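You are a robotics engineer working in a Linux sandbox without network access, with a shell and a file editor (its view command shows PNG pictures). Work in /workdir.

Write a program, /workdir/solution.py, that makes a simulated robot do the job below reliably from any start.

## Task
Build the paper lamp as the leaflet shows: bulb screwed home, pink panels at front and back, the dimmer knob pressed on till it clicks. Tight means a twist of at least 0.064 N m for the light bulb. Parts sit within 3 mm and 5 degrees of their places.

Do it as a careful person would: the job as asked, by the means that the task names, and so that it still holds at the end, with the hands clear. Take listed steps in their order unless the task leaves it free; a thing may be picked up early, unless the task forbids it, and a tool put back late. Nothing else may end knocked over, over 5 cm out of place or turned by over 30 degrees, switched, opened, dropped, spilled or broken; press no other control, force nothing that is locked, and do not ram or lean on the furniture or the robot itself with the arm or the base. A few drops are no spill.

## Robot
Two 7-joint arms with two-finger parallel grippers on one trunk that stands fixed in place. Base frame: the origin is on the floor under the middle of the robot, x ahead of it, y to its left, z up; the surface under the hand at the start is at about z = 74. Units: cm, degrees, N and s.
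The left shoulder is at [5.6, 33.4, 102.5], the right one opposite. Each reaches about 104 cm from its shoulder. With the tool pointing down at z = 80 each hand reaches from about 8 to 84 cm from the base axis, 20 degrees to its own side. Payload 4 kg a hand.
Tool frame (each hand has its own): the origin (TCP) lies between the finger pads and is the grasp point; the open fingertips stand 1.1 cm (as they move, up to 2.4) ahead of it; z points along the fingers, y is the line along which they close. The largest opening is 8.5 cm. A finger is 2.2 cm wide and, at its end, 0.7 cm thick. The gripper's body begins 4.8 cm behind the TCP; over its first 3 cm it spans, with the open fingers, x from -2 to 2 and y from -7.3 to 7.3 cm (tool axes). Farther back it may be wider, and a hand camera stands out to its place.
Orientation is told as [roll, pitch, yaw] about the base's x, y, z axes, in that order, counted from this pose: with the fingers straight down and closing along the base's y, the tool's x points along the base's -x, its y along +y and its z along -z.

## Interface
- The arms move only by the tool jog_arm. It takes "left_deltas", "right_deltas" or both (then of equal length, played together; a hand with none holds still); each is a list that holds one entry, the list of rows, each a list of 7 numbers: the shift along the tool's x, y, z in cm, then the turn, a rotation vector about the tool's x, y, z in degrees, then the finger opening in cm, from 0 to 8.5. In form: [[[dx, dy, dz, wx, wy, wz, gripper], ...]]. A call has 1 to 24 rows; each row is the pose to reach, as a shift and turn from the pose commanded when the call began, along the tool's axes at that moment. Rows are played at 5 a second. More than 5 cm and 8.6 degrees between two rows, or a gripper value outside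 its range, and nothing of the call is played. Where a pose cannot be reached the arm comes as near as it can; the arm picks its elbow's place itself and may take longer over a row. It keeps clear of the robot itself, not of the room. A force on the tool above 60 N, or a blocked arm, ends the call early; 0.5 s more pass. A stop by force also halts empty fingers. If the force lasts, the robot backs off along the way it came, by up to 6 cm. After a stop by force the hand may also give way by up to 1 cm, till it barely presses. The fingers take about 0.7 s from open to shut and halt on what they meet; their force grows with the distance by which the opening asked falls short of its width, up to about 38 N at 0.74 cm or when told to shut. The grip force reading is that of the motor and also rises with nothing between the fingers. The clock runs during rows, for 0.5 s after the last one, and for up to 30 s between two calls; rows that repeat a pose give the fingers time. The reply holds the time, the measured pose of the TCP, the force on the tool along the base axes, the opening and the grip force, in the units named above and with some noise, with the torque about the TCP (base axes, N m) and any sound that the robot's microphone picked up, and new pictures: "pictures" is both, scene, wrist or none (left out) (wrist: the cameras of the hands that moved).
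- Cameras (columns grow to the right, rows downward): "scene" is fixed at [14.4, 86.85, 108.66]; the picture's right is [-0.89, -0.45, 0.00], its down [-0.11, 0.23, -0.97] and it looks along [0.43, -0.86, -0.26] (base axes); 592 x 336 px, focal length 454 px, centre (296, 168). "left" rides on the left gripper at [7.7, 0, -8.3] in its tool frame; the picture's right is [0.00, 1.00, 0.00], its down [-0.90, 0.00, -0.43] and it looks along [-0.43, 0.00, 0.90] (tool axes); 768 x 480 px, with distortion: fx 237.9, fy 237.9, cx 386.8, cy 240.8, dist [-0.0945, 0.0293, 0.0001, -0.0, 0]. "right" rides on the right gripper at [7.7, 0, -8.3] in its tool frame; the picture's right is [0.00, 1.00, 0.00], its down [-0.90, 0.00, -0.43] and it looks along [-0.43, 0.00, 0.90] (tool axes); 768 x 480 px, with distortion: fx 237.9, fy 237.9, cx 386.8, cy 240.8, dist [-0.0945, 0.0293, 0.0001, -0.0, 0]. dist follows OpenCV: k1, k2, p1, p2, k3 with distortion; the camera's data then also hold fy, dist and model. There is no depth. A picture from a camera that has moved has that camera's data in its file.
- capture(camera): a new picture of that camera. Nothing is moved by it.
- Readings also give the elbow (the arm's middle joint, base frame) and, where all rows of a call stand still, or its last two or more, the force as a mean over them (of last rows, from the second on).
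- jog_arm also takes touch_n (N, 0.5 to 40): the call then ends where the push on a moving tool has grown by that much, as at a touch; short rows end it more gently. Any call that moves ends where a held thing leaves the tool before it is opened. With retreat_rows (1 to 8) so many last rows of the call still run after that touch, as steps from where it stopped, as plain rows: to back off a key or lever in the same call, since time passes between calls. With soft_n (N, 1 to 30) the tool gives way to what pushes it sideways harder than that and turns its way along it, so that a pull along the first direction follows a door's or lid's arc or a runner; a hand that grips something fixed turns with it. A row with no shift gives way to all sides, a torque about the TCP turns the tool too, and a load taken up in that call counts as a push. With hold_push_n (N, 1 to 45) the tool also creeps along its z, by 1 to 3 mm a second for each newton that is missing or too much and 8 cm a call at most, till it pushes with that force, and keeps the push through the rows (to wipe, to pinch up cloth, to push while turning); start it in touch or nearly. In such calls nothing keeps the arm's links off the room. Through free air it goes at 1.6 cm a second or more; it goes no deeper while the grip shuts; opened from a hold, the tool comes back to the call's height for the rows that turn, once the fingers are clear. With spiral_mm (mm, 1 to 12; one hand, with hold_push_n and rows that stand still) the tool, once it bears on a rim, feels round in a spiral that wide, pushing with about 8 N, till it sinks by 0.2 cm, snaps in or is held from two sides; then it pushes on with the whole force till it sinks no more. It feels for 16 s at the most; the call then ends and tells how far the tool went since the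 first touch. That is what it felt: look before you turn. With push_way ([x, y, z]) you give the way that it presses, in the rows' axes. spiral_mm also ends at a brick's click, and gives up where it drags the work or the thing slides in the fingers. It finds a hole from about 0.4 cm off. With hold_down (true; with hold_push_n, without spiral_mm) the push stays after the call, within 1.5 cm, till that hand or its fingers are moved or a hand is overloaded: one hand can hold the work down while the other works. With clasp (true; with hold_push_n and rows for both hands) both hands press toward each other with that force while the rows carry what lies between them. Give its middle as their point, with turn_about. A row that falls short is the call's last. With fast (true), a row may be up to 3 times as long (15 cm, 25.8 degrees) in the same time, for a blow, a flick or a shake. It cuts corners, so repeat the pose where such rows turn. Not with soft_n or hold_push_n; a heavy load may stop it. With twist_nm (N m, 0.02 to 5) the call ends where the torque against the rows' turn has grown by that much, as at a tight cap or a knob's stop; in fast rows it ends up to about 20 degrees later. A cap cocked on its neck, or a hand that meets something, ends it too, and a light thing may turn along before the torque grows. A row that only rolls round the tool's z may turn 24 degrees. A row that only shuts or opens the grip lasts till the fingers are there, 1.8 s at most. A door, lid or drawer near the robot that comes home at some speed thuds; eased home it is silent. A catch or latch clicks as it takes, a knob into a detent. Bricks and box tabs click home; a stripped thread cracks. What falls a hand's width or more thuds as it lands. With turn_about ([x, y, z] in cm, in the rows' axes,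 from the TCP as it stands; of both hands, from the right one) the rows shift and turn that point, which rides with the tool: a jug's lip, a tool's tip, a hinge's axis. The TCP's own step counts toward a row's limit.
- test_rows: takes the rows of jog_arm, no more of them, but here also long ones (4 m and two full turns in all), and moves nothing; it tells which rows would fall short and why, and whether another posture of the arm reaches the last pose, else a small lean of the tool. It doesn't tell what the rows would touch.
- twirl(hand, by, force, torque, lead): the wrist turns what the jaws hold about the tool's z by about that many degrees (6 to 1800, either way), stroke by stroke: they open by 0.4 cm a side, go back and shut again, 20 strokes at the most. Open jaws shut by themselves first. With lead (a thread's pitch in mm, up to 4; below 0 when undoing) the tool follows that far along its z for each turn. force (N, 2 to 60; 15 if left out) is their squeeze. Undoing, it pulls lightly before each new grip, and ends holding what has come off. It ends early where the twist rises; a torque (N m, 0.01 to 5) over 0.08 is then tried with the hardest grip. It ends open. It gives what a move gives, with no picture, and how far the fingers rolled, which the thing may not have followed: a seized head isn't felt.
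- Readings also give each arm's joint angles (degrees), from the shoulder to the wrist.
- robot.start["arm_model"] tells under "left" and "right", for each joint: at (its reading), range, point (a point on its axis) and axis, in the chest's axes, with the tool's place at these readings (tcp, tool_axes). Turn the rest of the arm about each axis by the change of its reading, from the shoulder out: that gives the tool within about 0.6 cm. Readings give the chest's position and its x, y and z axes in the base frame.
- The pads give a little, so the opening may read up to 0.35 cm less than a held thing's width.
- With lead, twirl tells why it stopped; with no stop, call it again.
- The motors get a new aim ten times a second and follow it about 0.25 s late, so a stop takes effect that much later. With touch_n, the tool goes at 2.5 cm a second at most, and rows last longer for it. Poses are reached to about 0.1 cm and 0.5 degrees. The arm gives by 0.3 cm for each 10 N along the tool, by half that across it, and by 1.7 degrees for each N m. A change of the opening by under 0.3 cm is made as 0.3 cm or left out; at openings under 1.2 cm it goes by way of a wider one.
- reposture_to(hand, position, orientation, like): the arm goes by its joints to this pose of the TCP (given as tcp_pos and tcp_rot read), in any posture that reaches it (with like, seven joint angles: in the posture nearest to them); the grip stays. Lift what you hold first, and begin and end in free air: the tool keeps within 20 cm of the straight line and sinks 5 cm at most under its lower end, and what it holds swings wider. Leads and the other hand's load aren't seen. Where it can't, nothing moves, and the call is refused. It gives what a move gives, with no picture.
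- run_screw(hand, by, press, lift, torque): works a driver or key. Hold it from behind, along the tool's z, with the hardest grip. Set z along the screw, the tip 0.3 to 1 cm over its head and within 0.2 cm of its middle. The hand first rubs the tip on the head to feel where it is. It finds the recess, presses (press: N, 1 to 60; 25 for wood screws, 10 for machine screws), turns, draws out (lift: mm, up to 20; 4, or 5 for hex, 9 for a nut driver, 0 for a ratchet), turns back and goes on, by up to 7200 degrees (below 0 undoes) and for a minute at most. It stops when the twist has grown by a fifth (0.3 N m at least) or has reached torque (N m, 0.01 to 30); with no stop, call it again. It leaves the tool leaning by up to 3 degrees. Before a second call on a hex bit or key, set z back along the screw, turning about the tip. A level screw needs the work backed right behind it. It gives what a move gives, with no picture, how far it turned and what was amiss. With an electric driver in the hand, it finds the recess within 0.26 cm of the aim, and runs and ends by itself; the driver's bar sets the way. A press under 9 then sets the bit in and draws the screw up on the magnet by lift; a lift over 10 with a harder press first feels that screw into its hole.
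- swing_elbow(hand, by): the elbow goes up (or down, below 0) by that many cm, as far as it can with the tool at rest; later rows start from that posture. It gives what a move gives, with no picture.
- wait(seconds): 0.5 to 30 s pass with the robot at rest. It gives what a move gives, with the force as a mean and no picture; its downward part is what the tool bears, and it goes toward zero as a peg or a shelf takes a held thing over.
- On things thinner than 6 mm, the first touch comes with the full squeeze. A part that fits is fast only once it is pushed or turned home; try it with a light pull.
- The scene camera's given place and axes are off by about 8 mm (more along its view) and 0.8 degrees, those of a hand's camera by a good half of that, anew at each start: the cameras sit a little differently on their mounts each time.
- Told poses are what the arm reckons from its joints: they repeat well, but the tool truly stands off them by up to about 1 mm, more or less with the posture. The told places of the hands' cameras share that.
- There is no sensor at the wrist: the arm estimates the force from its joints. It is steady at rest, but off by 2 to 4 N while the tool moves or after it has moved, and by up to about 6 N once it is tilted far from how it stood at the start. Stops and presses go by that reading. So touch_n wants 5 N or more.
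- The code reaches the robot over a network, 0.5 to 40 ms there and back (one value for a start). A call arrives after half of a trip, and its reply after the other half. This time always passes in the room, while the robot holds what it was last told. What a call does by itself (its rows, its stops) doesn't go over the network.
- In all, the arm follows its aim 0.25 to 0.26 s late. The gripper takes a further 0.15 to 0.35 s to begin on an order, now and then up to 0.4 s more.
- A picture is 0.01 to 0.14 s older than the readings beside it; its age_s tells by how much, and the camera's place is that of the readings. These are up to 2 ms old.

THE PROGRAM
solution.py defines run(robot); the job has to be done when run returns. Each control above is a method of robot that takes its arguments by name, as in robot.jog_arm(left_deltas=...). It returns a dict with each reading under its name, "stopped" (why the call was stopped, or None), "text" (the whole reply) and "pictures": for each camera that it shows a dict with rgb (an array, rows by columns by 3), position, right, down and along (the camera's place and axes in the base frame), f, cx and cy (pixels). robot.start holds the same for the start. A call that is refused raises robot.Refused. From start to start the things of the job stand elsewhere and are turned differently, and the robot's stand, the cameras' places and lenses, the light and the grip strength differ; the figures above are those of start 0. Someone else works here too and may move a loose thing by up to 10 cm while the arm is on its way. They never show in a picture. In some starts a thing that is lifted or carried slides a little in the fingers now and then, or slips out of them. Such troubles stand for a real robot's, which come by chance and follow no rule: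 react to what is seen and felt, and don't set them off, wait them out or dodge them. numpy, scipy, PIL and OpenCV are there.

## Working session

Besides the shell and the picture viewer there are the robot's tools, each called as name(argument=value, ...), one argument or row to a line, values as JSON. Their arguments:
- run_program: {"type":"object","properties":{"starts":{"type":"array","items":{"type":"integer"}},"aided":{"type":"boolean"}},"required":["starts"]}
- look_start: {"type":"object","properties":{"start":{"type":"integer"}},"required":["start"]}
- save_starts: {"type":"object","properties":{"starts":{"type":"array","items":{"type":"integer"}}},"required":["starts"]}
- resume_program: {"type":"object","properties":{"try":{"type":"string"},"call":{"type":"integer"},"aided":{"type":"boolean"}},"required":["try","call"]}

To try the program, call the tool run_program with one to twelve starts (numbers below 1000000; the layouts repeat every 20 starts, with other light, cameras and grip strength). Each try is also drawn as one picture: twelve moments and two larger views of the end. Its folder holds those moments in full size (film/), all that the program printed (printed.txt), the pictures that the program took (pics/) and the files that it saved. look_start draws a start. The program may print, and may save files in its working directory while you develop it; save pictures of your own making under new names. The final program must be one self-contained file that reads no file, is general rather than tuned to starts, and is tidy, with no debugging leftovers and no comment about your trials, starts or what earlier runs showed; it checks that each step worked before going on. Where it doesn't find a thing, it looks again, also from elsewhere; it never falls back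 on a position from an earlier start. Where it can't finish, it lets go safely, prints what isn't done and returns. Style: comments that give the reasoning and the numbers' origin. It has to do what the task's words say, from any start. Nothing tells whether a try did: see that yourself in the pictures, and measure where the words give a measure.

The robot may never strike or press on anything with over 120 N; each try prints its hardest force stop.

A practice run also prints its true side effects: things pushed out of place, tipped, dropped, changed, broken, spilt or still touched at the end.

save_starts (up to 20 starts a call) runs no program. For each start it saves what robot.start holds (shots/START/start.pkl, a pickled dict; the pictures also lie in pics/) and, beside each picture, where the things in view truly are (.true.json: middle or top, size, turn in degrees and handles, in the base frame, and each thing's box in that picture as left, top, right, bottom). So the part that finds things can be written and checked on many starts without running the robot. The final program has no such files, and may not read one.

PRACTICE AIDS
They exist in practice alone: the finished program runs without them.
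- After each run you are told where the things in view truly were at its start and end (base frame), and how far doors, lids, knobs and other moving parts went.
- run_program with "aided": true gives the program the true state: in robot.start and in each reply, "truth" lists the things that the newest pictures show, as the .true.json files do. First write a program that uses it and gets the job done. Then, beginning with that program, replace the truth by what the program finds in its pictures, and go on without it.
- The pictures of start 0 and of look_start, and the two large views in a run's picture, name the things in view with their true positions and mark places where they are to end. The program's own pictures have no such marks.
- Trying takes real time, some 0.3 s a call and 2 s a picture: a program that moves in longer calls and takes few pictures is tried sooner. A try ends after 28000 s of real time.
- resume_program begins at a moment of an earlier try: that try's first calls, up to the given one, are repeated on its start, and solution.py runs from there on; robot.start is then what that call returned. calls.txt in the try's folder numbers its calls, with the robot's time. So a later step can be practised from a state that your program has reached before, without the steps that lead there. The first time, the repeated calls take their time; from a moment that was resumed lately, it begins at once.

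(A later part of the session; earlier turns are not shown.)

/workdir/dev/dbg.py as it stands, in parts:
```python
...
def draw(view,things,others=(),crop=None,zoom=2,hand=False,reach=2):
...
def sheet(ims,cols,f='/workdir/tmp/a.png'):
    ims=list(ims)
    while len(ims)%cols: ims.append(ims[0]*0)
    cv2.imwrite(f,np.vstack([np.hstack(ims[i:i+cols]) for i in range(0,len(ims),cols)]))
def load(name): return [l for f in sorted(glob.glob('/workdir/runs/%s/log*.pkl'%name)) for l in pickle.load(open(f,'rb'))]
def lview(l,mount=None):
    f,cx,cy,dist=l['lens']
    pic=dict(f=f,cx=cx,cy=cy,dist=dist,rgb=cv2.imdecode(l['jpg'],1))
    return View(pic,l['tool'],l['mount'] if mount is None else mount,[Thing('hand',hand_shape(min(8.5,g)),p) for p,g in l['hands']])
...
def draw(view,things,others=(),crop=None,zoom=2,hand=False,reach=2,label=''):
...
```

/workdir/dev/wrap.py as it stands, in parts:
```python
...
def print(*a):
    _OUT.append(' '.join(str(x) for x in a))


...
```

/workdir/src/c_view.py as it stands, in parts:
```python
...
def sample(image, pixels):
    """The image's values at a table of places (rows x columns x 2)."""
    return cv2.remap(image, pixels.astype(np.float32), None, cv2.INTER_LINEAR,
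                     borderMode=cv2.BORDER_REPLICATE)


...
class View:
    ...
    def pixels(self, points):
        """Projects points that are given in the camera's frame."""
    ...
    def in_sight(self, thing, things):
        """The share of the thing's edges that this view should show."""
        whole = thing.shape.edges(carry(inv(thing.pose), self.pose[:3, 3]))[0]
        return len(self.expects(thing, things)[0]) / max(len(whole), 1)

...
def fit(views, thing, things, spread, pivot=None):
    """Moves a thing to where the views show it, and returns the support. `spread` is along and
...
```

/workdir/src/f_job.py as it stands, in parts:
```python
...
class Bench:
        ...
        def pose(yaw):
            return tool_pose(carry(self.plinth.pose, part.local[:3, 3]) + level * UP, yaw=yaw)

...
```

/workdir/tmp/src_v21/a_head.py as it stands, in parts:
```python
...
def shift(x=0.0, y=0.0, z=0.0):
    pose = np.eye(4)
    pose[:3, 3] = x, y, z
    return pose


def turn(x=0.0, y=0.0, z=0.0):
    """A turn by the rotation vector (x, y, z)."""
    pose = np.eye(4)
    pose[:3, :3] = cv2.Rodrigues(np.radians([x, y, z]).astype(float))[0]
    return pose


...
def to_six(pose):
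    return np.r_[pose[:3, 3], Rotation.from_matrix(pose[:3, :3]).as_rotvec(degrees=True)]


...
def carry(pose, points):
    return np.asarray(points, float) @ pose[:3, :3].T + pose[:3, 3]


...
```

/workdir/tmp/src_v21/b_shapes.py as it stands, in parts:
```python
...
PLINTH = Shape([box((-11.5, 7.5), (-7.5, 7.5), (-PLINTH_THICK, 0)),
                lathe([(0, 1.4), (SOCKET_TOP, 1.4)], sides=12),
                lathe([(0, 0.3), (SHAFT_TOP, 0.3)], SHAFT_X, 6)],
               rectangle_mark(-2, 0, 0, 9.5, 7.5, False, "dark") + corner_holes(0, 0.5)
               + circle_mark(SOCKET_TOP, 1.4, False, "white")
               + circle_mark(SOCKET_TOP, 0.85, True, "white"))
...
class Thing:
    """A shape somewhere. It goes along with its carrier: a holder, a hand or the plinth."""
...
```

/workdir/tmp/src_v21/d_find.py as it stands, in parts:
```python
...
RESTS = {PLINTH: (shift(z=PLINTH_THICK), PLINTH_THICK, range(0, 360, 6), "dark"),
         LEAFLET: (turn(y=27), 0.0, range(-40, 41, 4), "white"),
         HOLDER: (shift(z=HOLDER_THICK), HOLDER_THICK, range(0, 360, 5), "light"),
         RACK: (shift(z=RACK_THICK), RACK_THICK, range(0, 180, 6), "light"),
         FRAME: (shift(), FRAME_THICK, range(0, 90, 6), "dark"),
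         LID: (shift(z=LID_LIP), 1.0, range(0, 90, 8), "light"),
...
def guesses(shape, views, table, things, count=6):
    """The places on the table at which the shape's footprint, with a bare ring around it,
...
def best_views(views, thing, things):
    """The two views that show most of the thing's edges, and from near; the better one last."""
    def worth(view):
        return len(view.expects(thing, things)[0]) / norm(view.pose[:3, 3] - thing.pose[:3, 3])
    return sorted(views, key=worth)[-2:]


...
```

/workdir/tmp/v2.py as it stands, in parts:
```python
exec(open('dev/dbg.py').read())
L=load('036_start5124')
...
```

View /workdir/tmp/a.png

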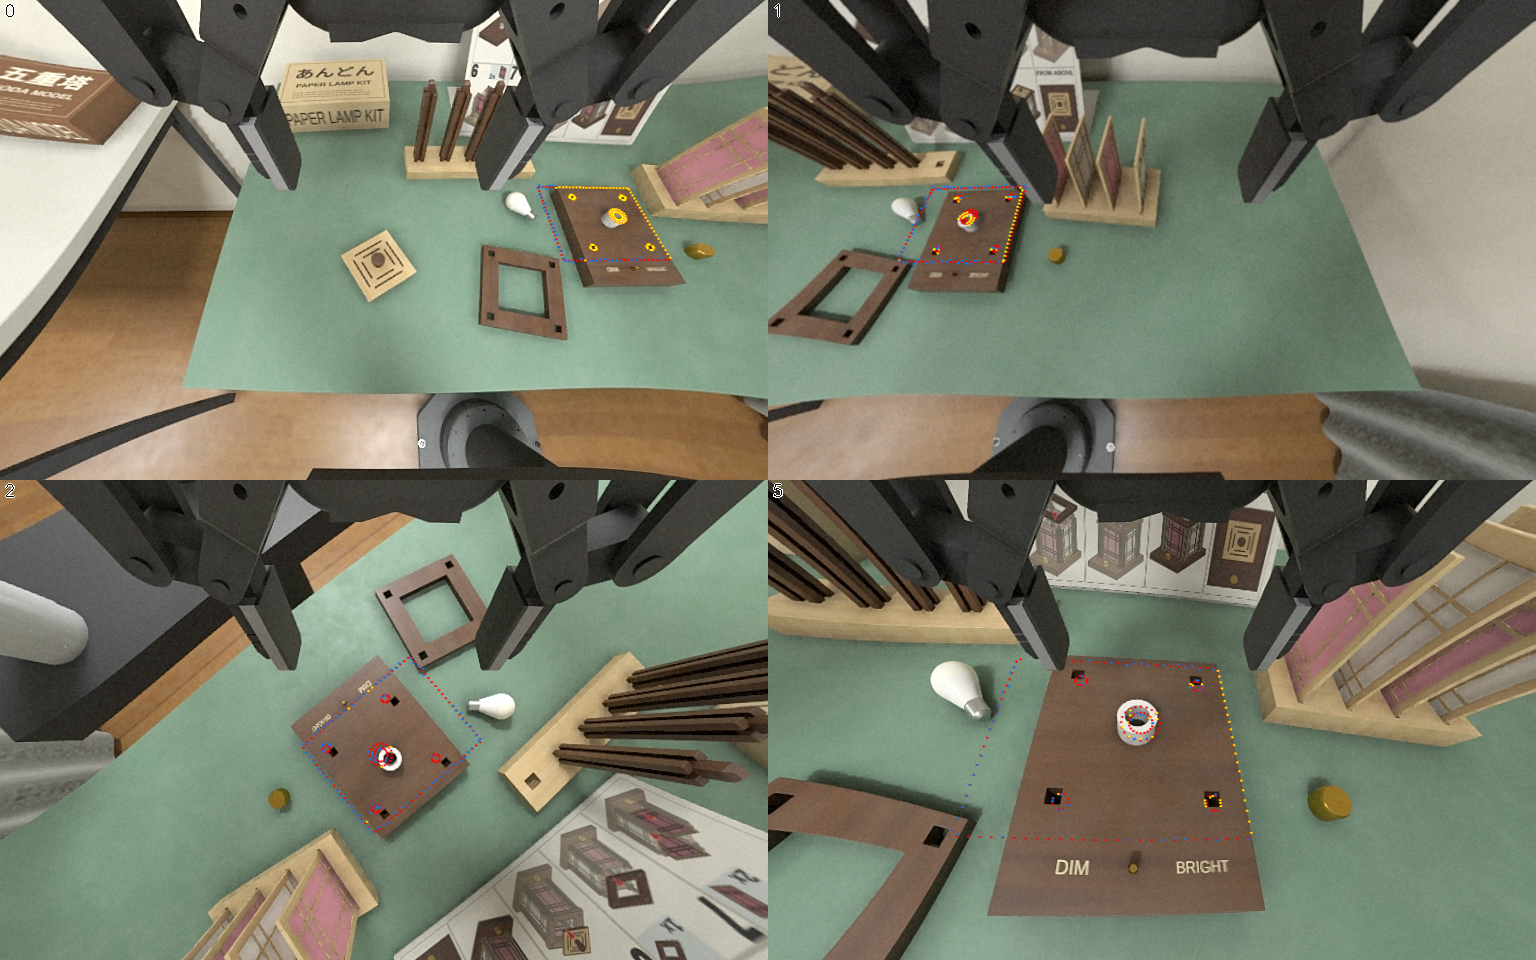

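```bash
cd /workdir && cat > tmp/v3.py <<'E'
exec(open('dev/dbg.py').read())
L=load(sys.argv[1])
views=[lview(L[i]) for i in (0,1)]
t=Thing('plinth',PLINTH);rest=RESTS[PLINTH][0]
ims=[]
for place,score in guesses(PLINTH,views,74.,[]):
    t.pose=place@rest;print('guess',to_six(t.pose),score)
    for v in best_views(views,t,[t]):
        s=fit([v],t,[t],(1.5,1.5,.5,1,1,6),pivot=t.pose@inv(rest))
        print('   ',views.index(v),round(s,2),to_six(t.pose),round(v.in_sight(t,[t]),2))
        ims.append(draw(v,[t],zoom=2,crop=(380,300),label=round(s,2)))
sheet(ims,4)
E
python tmp/v3.py 036_start5124; for d in runs/036_* runs/027_* runs/026_*; do echo $d $(grep -h -e "found plinth" -e "calibrated" $d/debug.txt | head -3| sed -e 's/  */ /g' | cut -c1-60); done
```

```text
guess [52.  -4.4 76.6  0.   0.   0. ] 1.1675472
    0 0.44 [51.56 -2.83 77.78 -0.09 -0.63  0.33] 1.0
    1 0.17 [51.4  -2.62 77.54  0.4   1.19  0.51] 1.0
guess [ 48.   -4.4  76.6   0.    0.  180. ] 1.1675472
    0 0.47 [ 47.31  -2.78  78.48   2.11   7.96 178.52] 1.0
    1 0.19 [ 47.44  -1.75  77.6    2.65   5.57 178.5 ] 1.0
guess [47.6 -2.8 76.6  0.   0.  90. ] 1.1385351
    0 0.38 [47.68 -2.68 77.28  2.99 -4.06 91.14] 1.0
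    1 0.2 [47.48 -2.67 77.72  2.56 -2.8  90.88] 1.0
guess [ 47.6  -6.8  76.6  -0.   -0.  -90. ] 1.1385351
    0 0.38 [ 47.86  -7.35  76.39   3.26   2.65 -89.19] 1.0
    1 0.29 [ 48.04  -5.98  75.16  -2.47  -5.32 -91.61] 1.0
guess [52.4 -2.8 76.6  0.   0.  90. ] 1.1177707
    0 0.34 [50.84 -1.53 78.39  3.44 -5.61 91.3 ] 1.0
    1 0.18 [50.79 -1.41 78.3   2.71 -4.61 90.12] 1.0
guess [ 52.4  -6.8  76.6  -0.   -0.  -90. ] 1.1177707
    0 0.71 [ 52.19  -5.56  77.14  -0.09   0.17 -89.82] 1.0
    1 0.71 [ 51.69  -5.13  76.98  -0.06  -0.23 -89.74] 1.0
runs/036_start222 found plinth [47.33 -4.62 76.55 0.87 -0.11 0.28] calibrated left 0.98 [ 0.18 0.35 -0.07 -0.07 -0.22 -0.32] [4 calibrated right 0.92 [ 0.81 0.14 -0.17 -0.58 0.39 0.24] [47
runs/036_start5002 found plinth [47.15 -5.06 76.47 -0.76 0.09 0.1 ] calibrated left 0.97 [ 0.8 0.08 -0.7 -0.48 0.1 -0.01] [47.8 calibrated right 0.98 [-0.39 0.4 0.01 -0.2 0.13 0.38] [47.98
runs/036_start5029 found plinth [47.58 0.03 77.35 0.21 -0.25 -0.04] calibrated left 0.97 [-0.04 -0.01 0.3 0.08 0.36 -0.01] [47.9 calibrated right 0.96 [ 0.2 0.03 -0.96 0.24 0.38 -0.61] [47.
runs/036_start5037 found plinth [ 52.98 -10.11 78.18 0.54 -0.63 -0.51] calibrated left 0.98 [-0.32 -0.14 0.03 0.48 -0.34 -0.22] [52 calibrated right 0.99 [ 0.34 -0.28 1.19 0.4 -0.56 -0.22] [ 5
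runs/036_start5048 found plinth [46.93 -0.02 76.84 -0.49 0.21 0.26] calibrated left 0.97 [-0.32 0.03 0.1 -0.2 -0.12 -0.57] [47.8 calibrated right 0.95 [-0.31 0.07 0.27 -0.35 -0.13 0.42] [48
runs/036_start5071 found plinth [ 57. -11.59 77.51 -2.64 -1.61 -1.21] calibrated left 0.98 [ 0.27 0.18 -0.42 -0.39 -0.02 0.07] [ 5 calibrated right 0.98 [ 0.42 0.24 -0.27 0.55 0.42 0.42] [57.
runs/036_start5079 found plinth [47.2 -3.9 74.27 1.06 0.67 0.15] calibrated left 0.97 [-0.36 1.04 -1.91 -0.7 -0.22 -0.06] [48 calibrated right 0.96 [ 0.23 -0.05 0.02 -0.22 -0.05 -0.22] [
runs/036_start5121 found plinth [47.18 -4.88 77.35 0.14 -0.15 0.23] calibrated left 0.98 [0. 0.31 0.43 0.04 0.3 0.36] [47.92 -5. calibrated right 0.96 [ 0.03 0.41 -0.7 -0.19 -0.6 0.61] [47.
runs/036_start5124 found plinth [ 52.19 -5.56 77.14 -0.09 0.17 -89.82] calibrated left 0.71 [ 0. -0. -0. 0. 0. 0.] [ 52.19 -5.56 76 found plinth [ 52.27 -5.72 77.09 -0.27 0. -89.82]
runs/036_start5142 found plinth [48.19 -3.6 75.19 1.39 0.5 0.23] calibrated left 0.97 [-0.21 0.07 -1.71 -0.36 -0.73 0.36] [47 calibrated right 0.97 [ 0.2 -0.2 0.72 0.16 -0.03 0.69] [47.9
runs/036_start5151 found plinth [ 57.11 -10.86 77.28 -0.08 -0.43 -89.76] calibrated left 0.71 [ 0. 0. -0. 0. 0. -0.] [ 57.11 -10.86 7 found plinth [ 56.98 -10.75 77.45 0.07 -0.47 -89.51]
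runs/036_start5152 found plinth [52.56 -5.72 77.77 -0.92 0.15 0.26] calibrated left 0.98 [ 0.24 0.03 0.77 -0.32 0.43 1.1 ] [52.9 calibrated right 0.99 [ 0.23 -0.31 -0.33 0.26 0.65 -0.3 ] [5
runs/027_start220 found plinth [56.07 -6.39 77.16 -2.01 -0.4 -0.44] calibrated left 0.27 [ 0. 0. -0. -0. 0. 0.] [56.07 -6.39 76. found plinth [56.98 -5.49 76.08 -0.33 0.45 0.57]
runs/027_start222 found plinth [47.39 -4.7 76.5 0.77 -0.06 0.3 ] calibrated left 0.97 [ 0.09 0.29 -0.08 -0.18 0.04 -0.58] [47 calibrated right 0.82 [ 0.88 0.02 -0.07 -0.66 0.32 -0.08] [4
runs/027_start223 found plinth [ 52.65 -10.05 77.05 0.2 -0. 0.21] calibrated left 0.98 [ 0.12 -0.03 0.69 -0.08 -0.06 0.07] [ 5 calibrated right 0.99 [ 0.3 -0.1 -0.13 0.24 -0.23 -0.08] [ 5
runs/027_start226 found plinth [ 47.86 -14.8 76.5 0.6 -0.43 -0.45] calibrated left 0.97 [ 0.16 -0.17 -0.23 0.32 0.1 -0.42] [ 47 calibrated right 0.99 [-0.17 -0.03 0.1 0.18 -0.48 0.31] [ 47
runs/027_start229 found plinth [47.37 0.15 77.59 0.02 -0.4 0.36] calibrated left 0.97 [-0.24 0.33 0.73 0.12 0.55 -0.01] [47.8 calibrated right 0.96 [ 0.44 -0.1 -0.19 -0.03 0.18 -0.23] [4
runs/027_start230 found plinth [52.54 -0.18 76.27 0.25 -0.34 -0.6 ] calibrated left 0.97 [ 0.06 0.23 -0.35 0.11 0.31 -0.54] [52. calibrated right 0.97 [ 0.45 0.06 0.77 -0.02 0.04 0.44] [52.
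runs/027_start231 found plinth [ 57.2 -10.4 76.77 -0.16 0.1 -0.34] calibrated left 0.99 [ 0.03 0. -0.03 -0.39 0.44 -0.26] [ 57. calibrated right 0.98 [-0.29 -0.32 -0.35 -0.28 0.1 0.49] [ 5
runs/027_start233 found plinth [52.93 -5.24 76.49 -0.32 0.23 0.57] calibrated left 0.98 [-0.39 0.06 -0.51 -0.27 0.08 0.14] [52. calibrated right 0.98 [ 0.12 -0.32 -0.3 -0.04 0.05 0.37] [52
runs/027_start234 found plinth [58.96 -0.44 76.31 0. -0.04 -0.37] calibrated left 0.96 [-0.43 -0.2 -0.12 -0.37 0. 0.29] [57.9 calibrated right 0.98 [ 0.33 -0.59 -0.8 0.02 -0.1 -0.3 ] [57
runs/027_start235 found plinth [47.69 0.28 76.52 0.93 0.48 0.05] calibrated left 0.96 [ 0.17 -0.45 0.4 -0.52 -0.44 -0.01] [47 calibrated right 0.96 [ 0.46 -0.22 -0.18 0.28 -0.49 -0.44] [
runs/027_start238 found plinth [58.16 -0.87 77.71 0.07 0.04 -0.92] calibrated left 0.98 [-0.13 0.97 -0.15 0.05 0.1 0.3 ] [57.92 calibrated right 0.97 [ 0.42 -0.38 0.95 -0.14 0.47 -0.71] [5
runs/027_start239 found plinth [47.63 -4.45 77.29 0.14 -0.18 0.44] calibrated left 0.97 [-0.46 0.22 0.81 -0.07 0.09 0.22] [47.9 calibrated right 0.96 [ 0.45 0.02 -0.49 -0.7 0.1 0.34] [47.8
runs/026_start200 found plinth [57.11 -5.57 76.84 -0.25 0. -0.48] calibrated left 0.98 [ 0.12 0.33 0.36 -0.04 0.4 -0.04] [57.9 calibrated right 0.97 [ 0.2 0.14 0.19 -0.14 0.33 -0.04] [57.
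runs/026_start201 found plinth [46.48 -5.33 77.15 -0.57 0.17 0.29] calibrated left 0.97 [-0.12 -0.03 0.32 0.46 -0.54 0.2 ] [47. calibrated right 0.98 [ 0.02 0.38 0.84 -0.36 -0.14 0.45] [47
runs/026_start204 found plinth [52.89 -5.19 76.48 0.28 0.24 0.26] calibrated left 0.99 [ 0.28 -0.35 0.24 -0.51 -0.26 0.1 ] [52 calibrated right 0.99 [-0.15 -0.66 -1.19 0.08 0.31 -0.44] [5
runs/026_start205 found plinth [52.76 -9.46 76.88 0.35 -0.24 0.2 ] calibrated left 0.99 [-0.35 -0.06 0.4 0.04 -0.14 -0.2 ] [52. calibrated right 0.98 [ 0.56 -0.05 -0.57 0.05 0.19 -0.32] [5
runs/026_start207 found plinth [52.5 -0.86 76.31 -0.31 0.47 0.03] calibrated left 0.97 [-0.11 0.25 1.47 -0.48 0.52 0.42] [52.8 calibrated right 0.97 [ 0.6 0.14 -0.27 -0.42 0.13 -0.1 ] [52
runs/026_start208 found plinth [46.95 -0.2 76.3 -0.49 0.21 0.03] calibrated left 0.97 [-0.15 -0.54 -0.35 -0.39 -0.36 0.23] [4 calibrated right 0.97 [-0.21 0.51 -0.11 -0.22 0.38 0.03] [47
runs/026_start211 found plinth [ 56.91 -11.31 78.01 -2.27 -1.43 -1.48] calibrated left 0.98 [-0.1 0.12 -0.73 0.13 0.51 -0.33] [ 57. calibrated right 0.99 [ 0.37 0.03 -0.15 0.3 -0.4 -0.01] [ 57
runs/026_start212 found plinth [52.61 -5.41 77.02 0.22 -0.07 -0.1 ] calibrated left 0.98 [ 0.4 -0.3 0.8 -0.15 -0.13 -0.16] [52.9 calibrated right 0.98 [ 0.5 0.47 -0.97 -0.37 0.28 -0.76] [52
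runs/026_start214 found plinth [57.47 0.12 77.41 -0.28 0.01 0.31] calibrated left 0.97 [-0.31 0.11 1.1 -0.15 0.22 0.28] [57.91 calibrated right 0.98 [ 0.47 0.31 -0.24 -0.2 0.52 -0.07] [57
runs/026_start216 found plinth [53.12 0.76 75.88 0.35 -0.04 0.23] calibrated left 0.95 [-0.58 0.06 -0.57 -0.15 -0.2 0.09] [52. calibrated right 0.96 [ 0.19 0.2 0.26 0.27 0.74 -0.35] [52.9
runs/026_start217 found plinth [ 52.31 -10.83 76.3 -0.51 0.46 0.54] calibrated left 0.98 [ 0.1 -0.15 0.4 -0.17 0.11 -0.14] [ 52. calibrated right 0.99 [ 0.68 0.17 -0.2 -0.27 0.21 0.31] [ 52
runs/026_start218 found plinth [56.53 -1.68 77.02 -2.09 -0.59 -1.45] calibrated left 0.77 [ 0. 0. 0. 0. -0. 0.] [56.53 -1.68 76.6 found plinth [57.51 -0.72 75.99 -0.63 0.39 -0.44]
```

View /workdir/tmp/a.png

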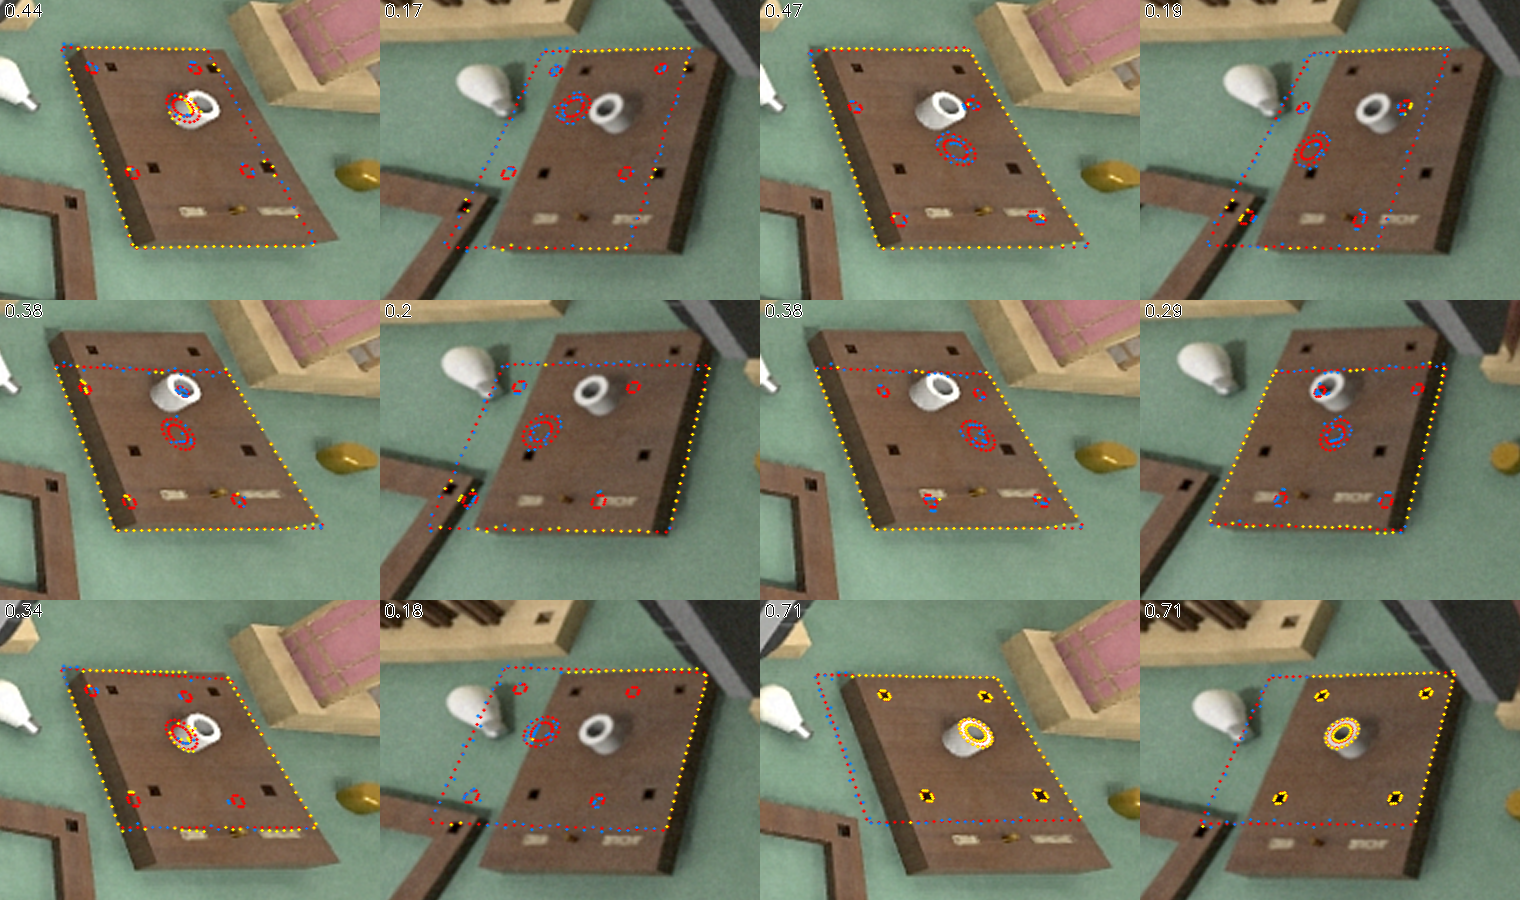

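```bash
cd /workdir && cp -r src tmp/src_v22 && cat dev/wrap.py | head -90; cat dev/col.py | head -50; ls -d runs/*/log00.pkl | wc -l; df -h . | tail -1; cat > tmp/v4.py <<'E'
exec(open('dev/dbg.py').read())
def logs_of(rgb):
    logs = np.log(cv2.GaussianBlur(rgb, (0, 0), 0.8) + 4)
    logs[..., 0] -= logs[..., 1]
    logs[..., 2] -= logs[..., 1]
    lit = logs[::3, ::3].reshape(-1, 3)
    lit = lit[lit[:, 1] > np.percentile(lit[:, 1], 95) - 1.3]
    m=np.median(lit[lit[:, 0] < np.percentile(lit[:, 0], 1) + 0.12], axis=0)
    return (logs-m).astype(np.float32),m
L=load('036_start5071')
for i in (10,12,14,18,20,24,4):
    v=lview(L[i]);lg,m=logs_of(v.rgb)
    P=carry(shift(44.8,24.6,74.9)@turn(z=-6),[(a*3.9,b*3.9,0) for a in (-1,1) for b in (-1,1)])
    px=v.pixels(carry(inv(v.pose),P))
    print(i,np.exp(m[1]),m,sample(v.rgb,px[None])[0].round().tolist(),sample(lg,px[None])[0].round(2).astype(float).round(2).tolist())
E
python tmp/v4.py
```

```text
# ---- development logging (not part of the final file)
import pickle as _pickle, time as _time, traceback as _tb
np.set_printoptions(precision=2, suppress=True, linewidth=200)
_LOG = []
_T0 = _time.process_time()
_OUT = []
_print = print


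def print(*a):
    _OUT.append(' '.join(str(x) for x in a))


_run = run
_look = Hand.look
_B = []


def _logged_look(self):
    view = _look(self)
    b = self.bench
    _LOG.append(dict(arm=self.name, jpg=cv2.imencode('.png', view.rgb.astype(np.uint8))[1], lens=view.lens, tool=view.tool, mount=self.mount,
                     hands=[(h.pose, h.reading('opening')) for h in b.hands], t=b.state['time_s'], call=b.robot.n, truth=b.robot.truth,
                     things=[(t.name, [k for k, v in globals().items() if v is t.shape][0], t.pose, t.carrier.name if t.carrier else None) for t in b.things]))
    view.index = len(_LOG) - 1
    print('   look', view.index, self.name, 'call', b.robot.n, 't', b.state['time_s'], self.swing.round(1), 'q', np.round(self.reading('joint angles')).astype(int), self.wrist_angles(self.pose).round(), 'elbow', round(self.reading('elbow')[2]))
    return view


Hand.look = _logged_look


_S = [0, 0]
_fit, _fit_from, _anchor, _align = fit, fit_from, anchor, align


def fit(*a, **k):
    _S[0] = _fit(*a, **k)
    return _S[0]


def fit_from(*a, **k):
    _S[0] = _fit_from(*a, **k)
    return _S[0]


def align(*a, **k):
    _S[1] = _align(*a, **k)
    return _S[1]


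def _trace(cls, name, before=None, after=None):
    inner = getattr(cls, name) if cls else globals()[name]

    def outer(*a, **k):
        memo = before(*a) if before else None
        try:
            result = inner(*a, **k)
        except Setback:
            print('  ! in', name, 'support %.2f' % _S[0])
            raise
        if after:
            after(result, memo, *a)
        return result
    setattr(cls, name, outer) if cls else globals().__setitem__(name, outer)


def _seen(t):
    s = t.part.carrier if t.kind in (POSTS, PANELS) else t.part
    return s and s.pose


def _truth(b, part):
    key = part.name.split()[-1]
    seen = {(tuple(x['centre']), x['yaw'], x['tilt']) for l in _LOG[-6:] for x in l['truth'] or () if key in x['name'] and 'holder' not in x['name']}
    c = carry(part.pose, part.shape.middle)
    return sorted(seen, key=lambda x: norm(x[0] - c))[:1]


_trace(Bench, 'find', after=lambda r, m, b, t, *a: print('found', t.name, to_six(t.pose)))
_trace(Bench, 'calibrate', lambda b, h: h.mount, lambda r, m, b, h: print('calibrated', h.name, '%.2f' % _S[1], to_six(inv(m) @ h.mount), to_six(b.plinth.pose)))
_trace(Bench, 'sort_panels', after=lambda r, m, b: print('pink', np.array([pinkness(p, b.views, b.things) for p in b.panels])))
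_trace(Bench, 'mount', lambda b, p, s: print('==', p.name))
_trace(Bench, 'lay_out', lambda b, p, s: print('  lay out', p.name))
_trace(Hand, 'take_working_posture', lambda h: print('  posture', h.name, np.round(h.reading('joint angles'))))
_trace(Bench, 'take_stock', after=lambda r, m, b, p, *a: print('  stock', p.name, '%.2f' % _S[0], carry(p.pose, p.shape.middle), 'lean %.0f' % lean(p.pose), 'views', len(b.views), _truth(b, p)))
_trace(None, 'locate_among', after=lambda r, m, *a: print('  among', r, '%.2f' % _S[0]))
_trace(Bench, 'view_lamp', after=lambda r, m, b, h: print('  lamp %.2f %.2f' % tuple(_S), to_six(b.plinth.pose)))
exec(open('/workdir/dev/dbg.py').read())
import json
cv2.setNumThreads(1)
class R:
    Refused=Exception
    def __init__(s,st): s.start=st
def scene(n):
    st=pickle.load(open(f'/workdir/shots/{n}/start.pkl','rb'));b=Bench(R(st))
    tr={}
    for c in ('scene','left','right'):
        for x in json.load(open(f'/workdir/shots/{n}/pics/000_{c}.true.json'))['things']: tr[(x['name'],*x['centre'])]=x
    T=[];P={}
    G=lambda *a:list(itertools.product(*a))
    for x in tr.values():
        nm=x['name'];p=shift(*x['centre'])@turn(z=x['yaw']) if 'yaw' in x else shift(*x['centre'])
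        if nm=='grooved post': s,pts=POST,G((0,),(0,),np.arange(1,13,.5))
        elif 'panel holder' in nm: s,pts=RACK,G((-9,-4.8,0,4.8,9),np.arange(-5,5.1),(0.01,))
        elif 'panel' in nm: s,pts=PANEL,G((-3,-1,1,3),(0,),np.arange(3,12.6))
        elif 'frame' in nm: s,pts=FRAME,G((-5.3,5.3),np.arange(-3,3.1),(1.2,))+G(np.arange(-3,3.1),(-5.3,5.3),(1.2,))
        elif 'lid' in nm: s,pts=LID,G((-3.9,3.9),np.arange(-3,3.1),(.4,))+G(np.arange(-3,3.1),(-3.9,3.9),(.4,))
        elif 'knob' in nm: s,pts=KNOB,G((-.3,0,.3),(-.3,0,.3),(1.2,))
        elif 'plinth' in nm: s,pts=PLINTH,G(np.arange(-7,7,1.5),(-6.5,-3.5,3.5,6.5),(0,));p=p@turn(z=90)
        elif 'post holder' in nm: s,pts=HOLDER,G(np.arange(-11,11.1),(-2.3,2.3),(0,))
        elif 'bulb' in nm: s,pts=BULB,G((-.3,0,.3),(-.3,0,.3),(-1.3,))
        else: continue
        t=Thing(nm,s,p@shift(*-s.middle));T.append(t);P[t]=carry(t.pose,pts)
    views=[View(st['pictures'][h.name],h.pose,h.mount,[k.body() for k in b.hands]) for h in b.hands]
    for v in views:
        out={}
        for t,pts in P.items():
            ok=v.shows(pts,[o for o in T if o is not t])
            if t.shape is PANEL and abs(unit(v.pose[:3,3]-pts[0])@t.pose[:3,1])<.3: continue
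            out.setdefault(t.name,[]).append(v.pixels(carry(inv(v.pose),pts[ok])))
        pts=np.array(G(np.arange(30,70.),np.arange(-45,45.),(74,)));ok=v.shows(pts,T)
        out['table']=[v.pixels(carry(inv(v.pose),pts[ok]))]
        v.spots={k:np.vstack(p) for k,p in out.items() if len(np.vstack(p))>5}
    return b,T,views
NS=sorted(int(n) for n in os.listdir('/workdir/shots'))
if __name__=='__main__':
    D=[]
    for n in NS:
        b,T,views=scene(n)
        for v,c in zip(views,'lr'):
            im=cv2.GaussianBlur(v.rgb,(0,0),.8)
            noise=np.median(np.abs(sample(v.rgb-cv2.GaussianBlur(v.rgb,(0,0),2),v.spots['table'].round()[None])))*1.48
            D.append((n,c,{k:np.median(sample(im,p[None])[0],0) for k,p in v.spots.items()},noise,v.spots))
    pickle.dump(D,open('/workdir/tmp/col.pkl','wb'))
51
/dev/vda        252G   11G   72G  13% /
10 166.49915 [-0.2   5.11 -0.17] [[254.0, 247.0, 179.0], [255.0, 254.0, 194.0], [255.0, 244.0, 179.0], [255.0, 250.0, 188.0]] [[0.23, 0.41, -0.14], [0.2, 0.44, -0.1], [0.24, 0.4, -0.13], [0.22, 0.42, -0.11]]
12 173.77246 [-0.19  5.16 -0.17] [[250.0, 251.0, 209.0], [255.0, 255.0, 236.0], [255.0, 255.0, 206.0], [252.0, 252.0, 209.0]] [[0.19, 0.39, -0.01], [0.19, 0.4, 0.09], [0.19, 0.4, -0.05], [0.2, 0.39, -0.02]]
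14 175.46448 [-0.2   5.17 -0.17] [[254.0, 254.0, 187.0], [255.0, 255.0, 206.0], [255.0, 255.0, 190.0], [255.0, 255.0, 198.0]] [[0.2, 0.39, -0.13], [0.2, 0.39, -0.04], [0.21, 0.38, -0.11], [0.2, 0.39, -0.08]]
18 177.80931 [-0.2   5.18 -0.17] [[253.0, 254.0, 192.0], [254.0, 255.0, 197.0], [255.0, 255.0, 192.0], [255.0, 251.0, 188.0]] [[0.2, 0.37, -0.1], [0.2, 0.37, -0.08], [0.2, 0.37, -0.1], [0.21, 0.36, -0.11]]
20 176.18063 [-0.2   5.17 -0.17] [[155.0, 191.0, 164.0], [255.0, 254.0, 216.0], [254.0, 254.0, 190.0], [255.0, 255.0, 204.0]] [[-0.0, 0.1, 0.01], [0.2, 0.38, 0.0], [0.2, 0.38, -0.11], [0.2, 0.38, -0.05]]
24 175.08377 [-0.2   5.17 -0.17] [[253.0, 253.0, 188.0], [253.0, 253.0, 194.0], [255.0, 254.0, 190.0], [255.0, 251.0, 186.0]] [[0.2, 0.39, -0.12], [0.2, 0.39, -0.09], [0.21, 0.39, -0.11], [0.22, 0.37, -0.11]]
4 166.7511 [-0.2   5.12 -0.17] [[93.0, 113.0, 96.0], [93.0, 113.0, 96.0], [93.0, 113.0, 96.0], [93.0, 113.0, 96.0]] [[0.01, -0.34, -0.0], [0.01, -0.34, -0.0], [0.01, -0.34, -0.0], [0.01, -0.34, -0.0]]
```

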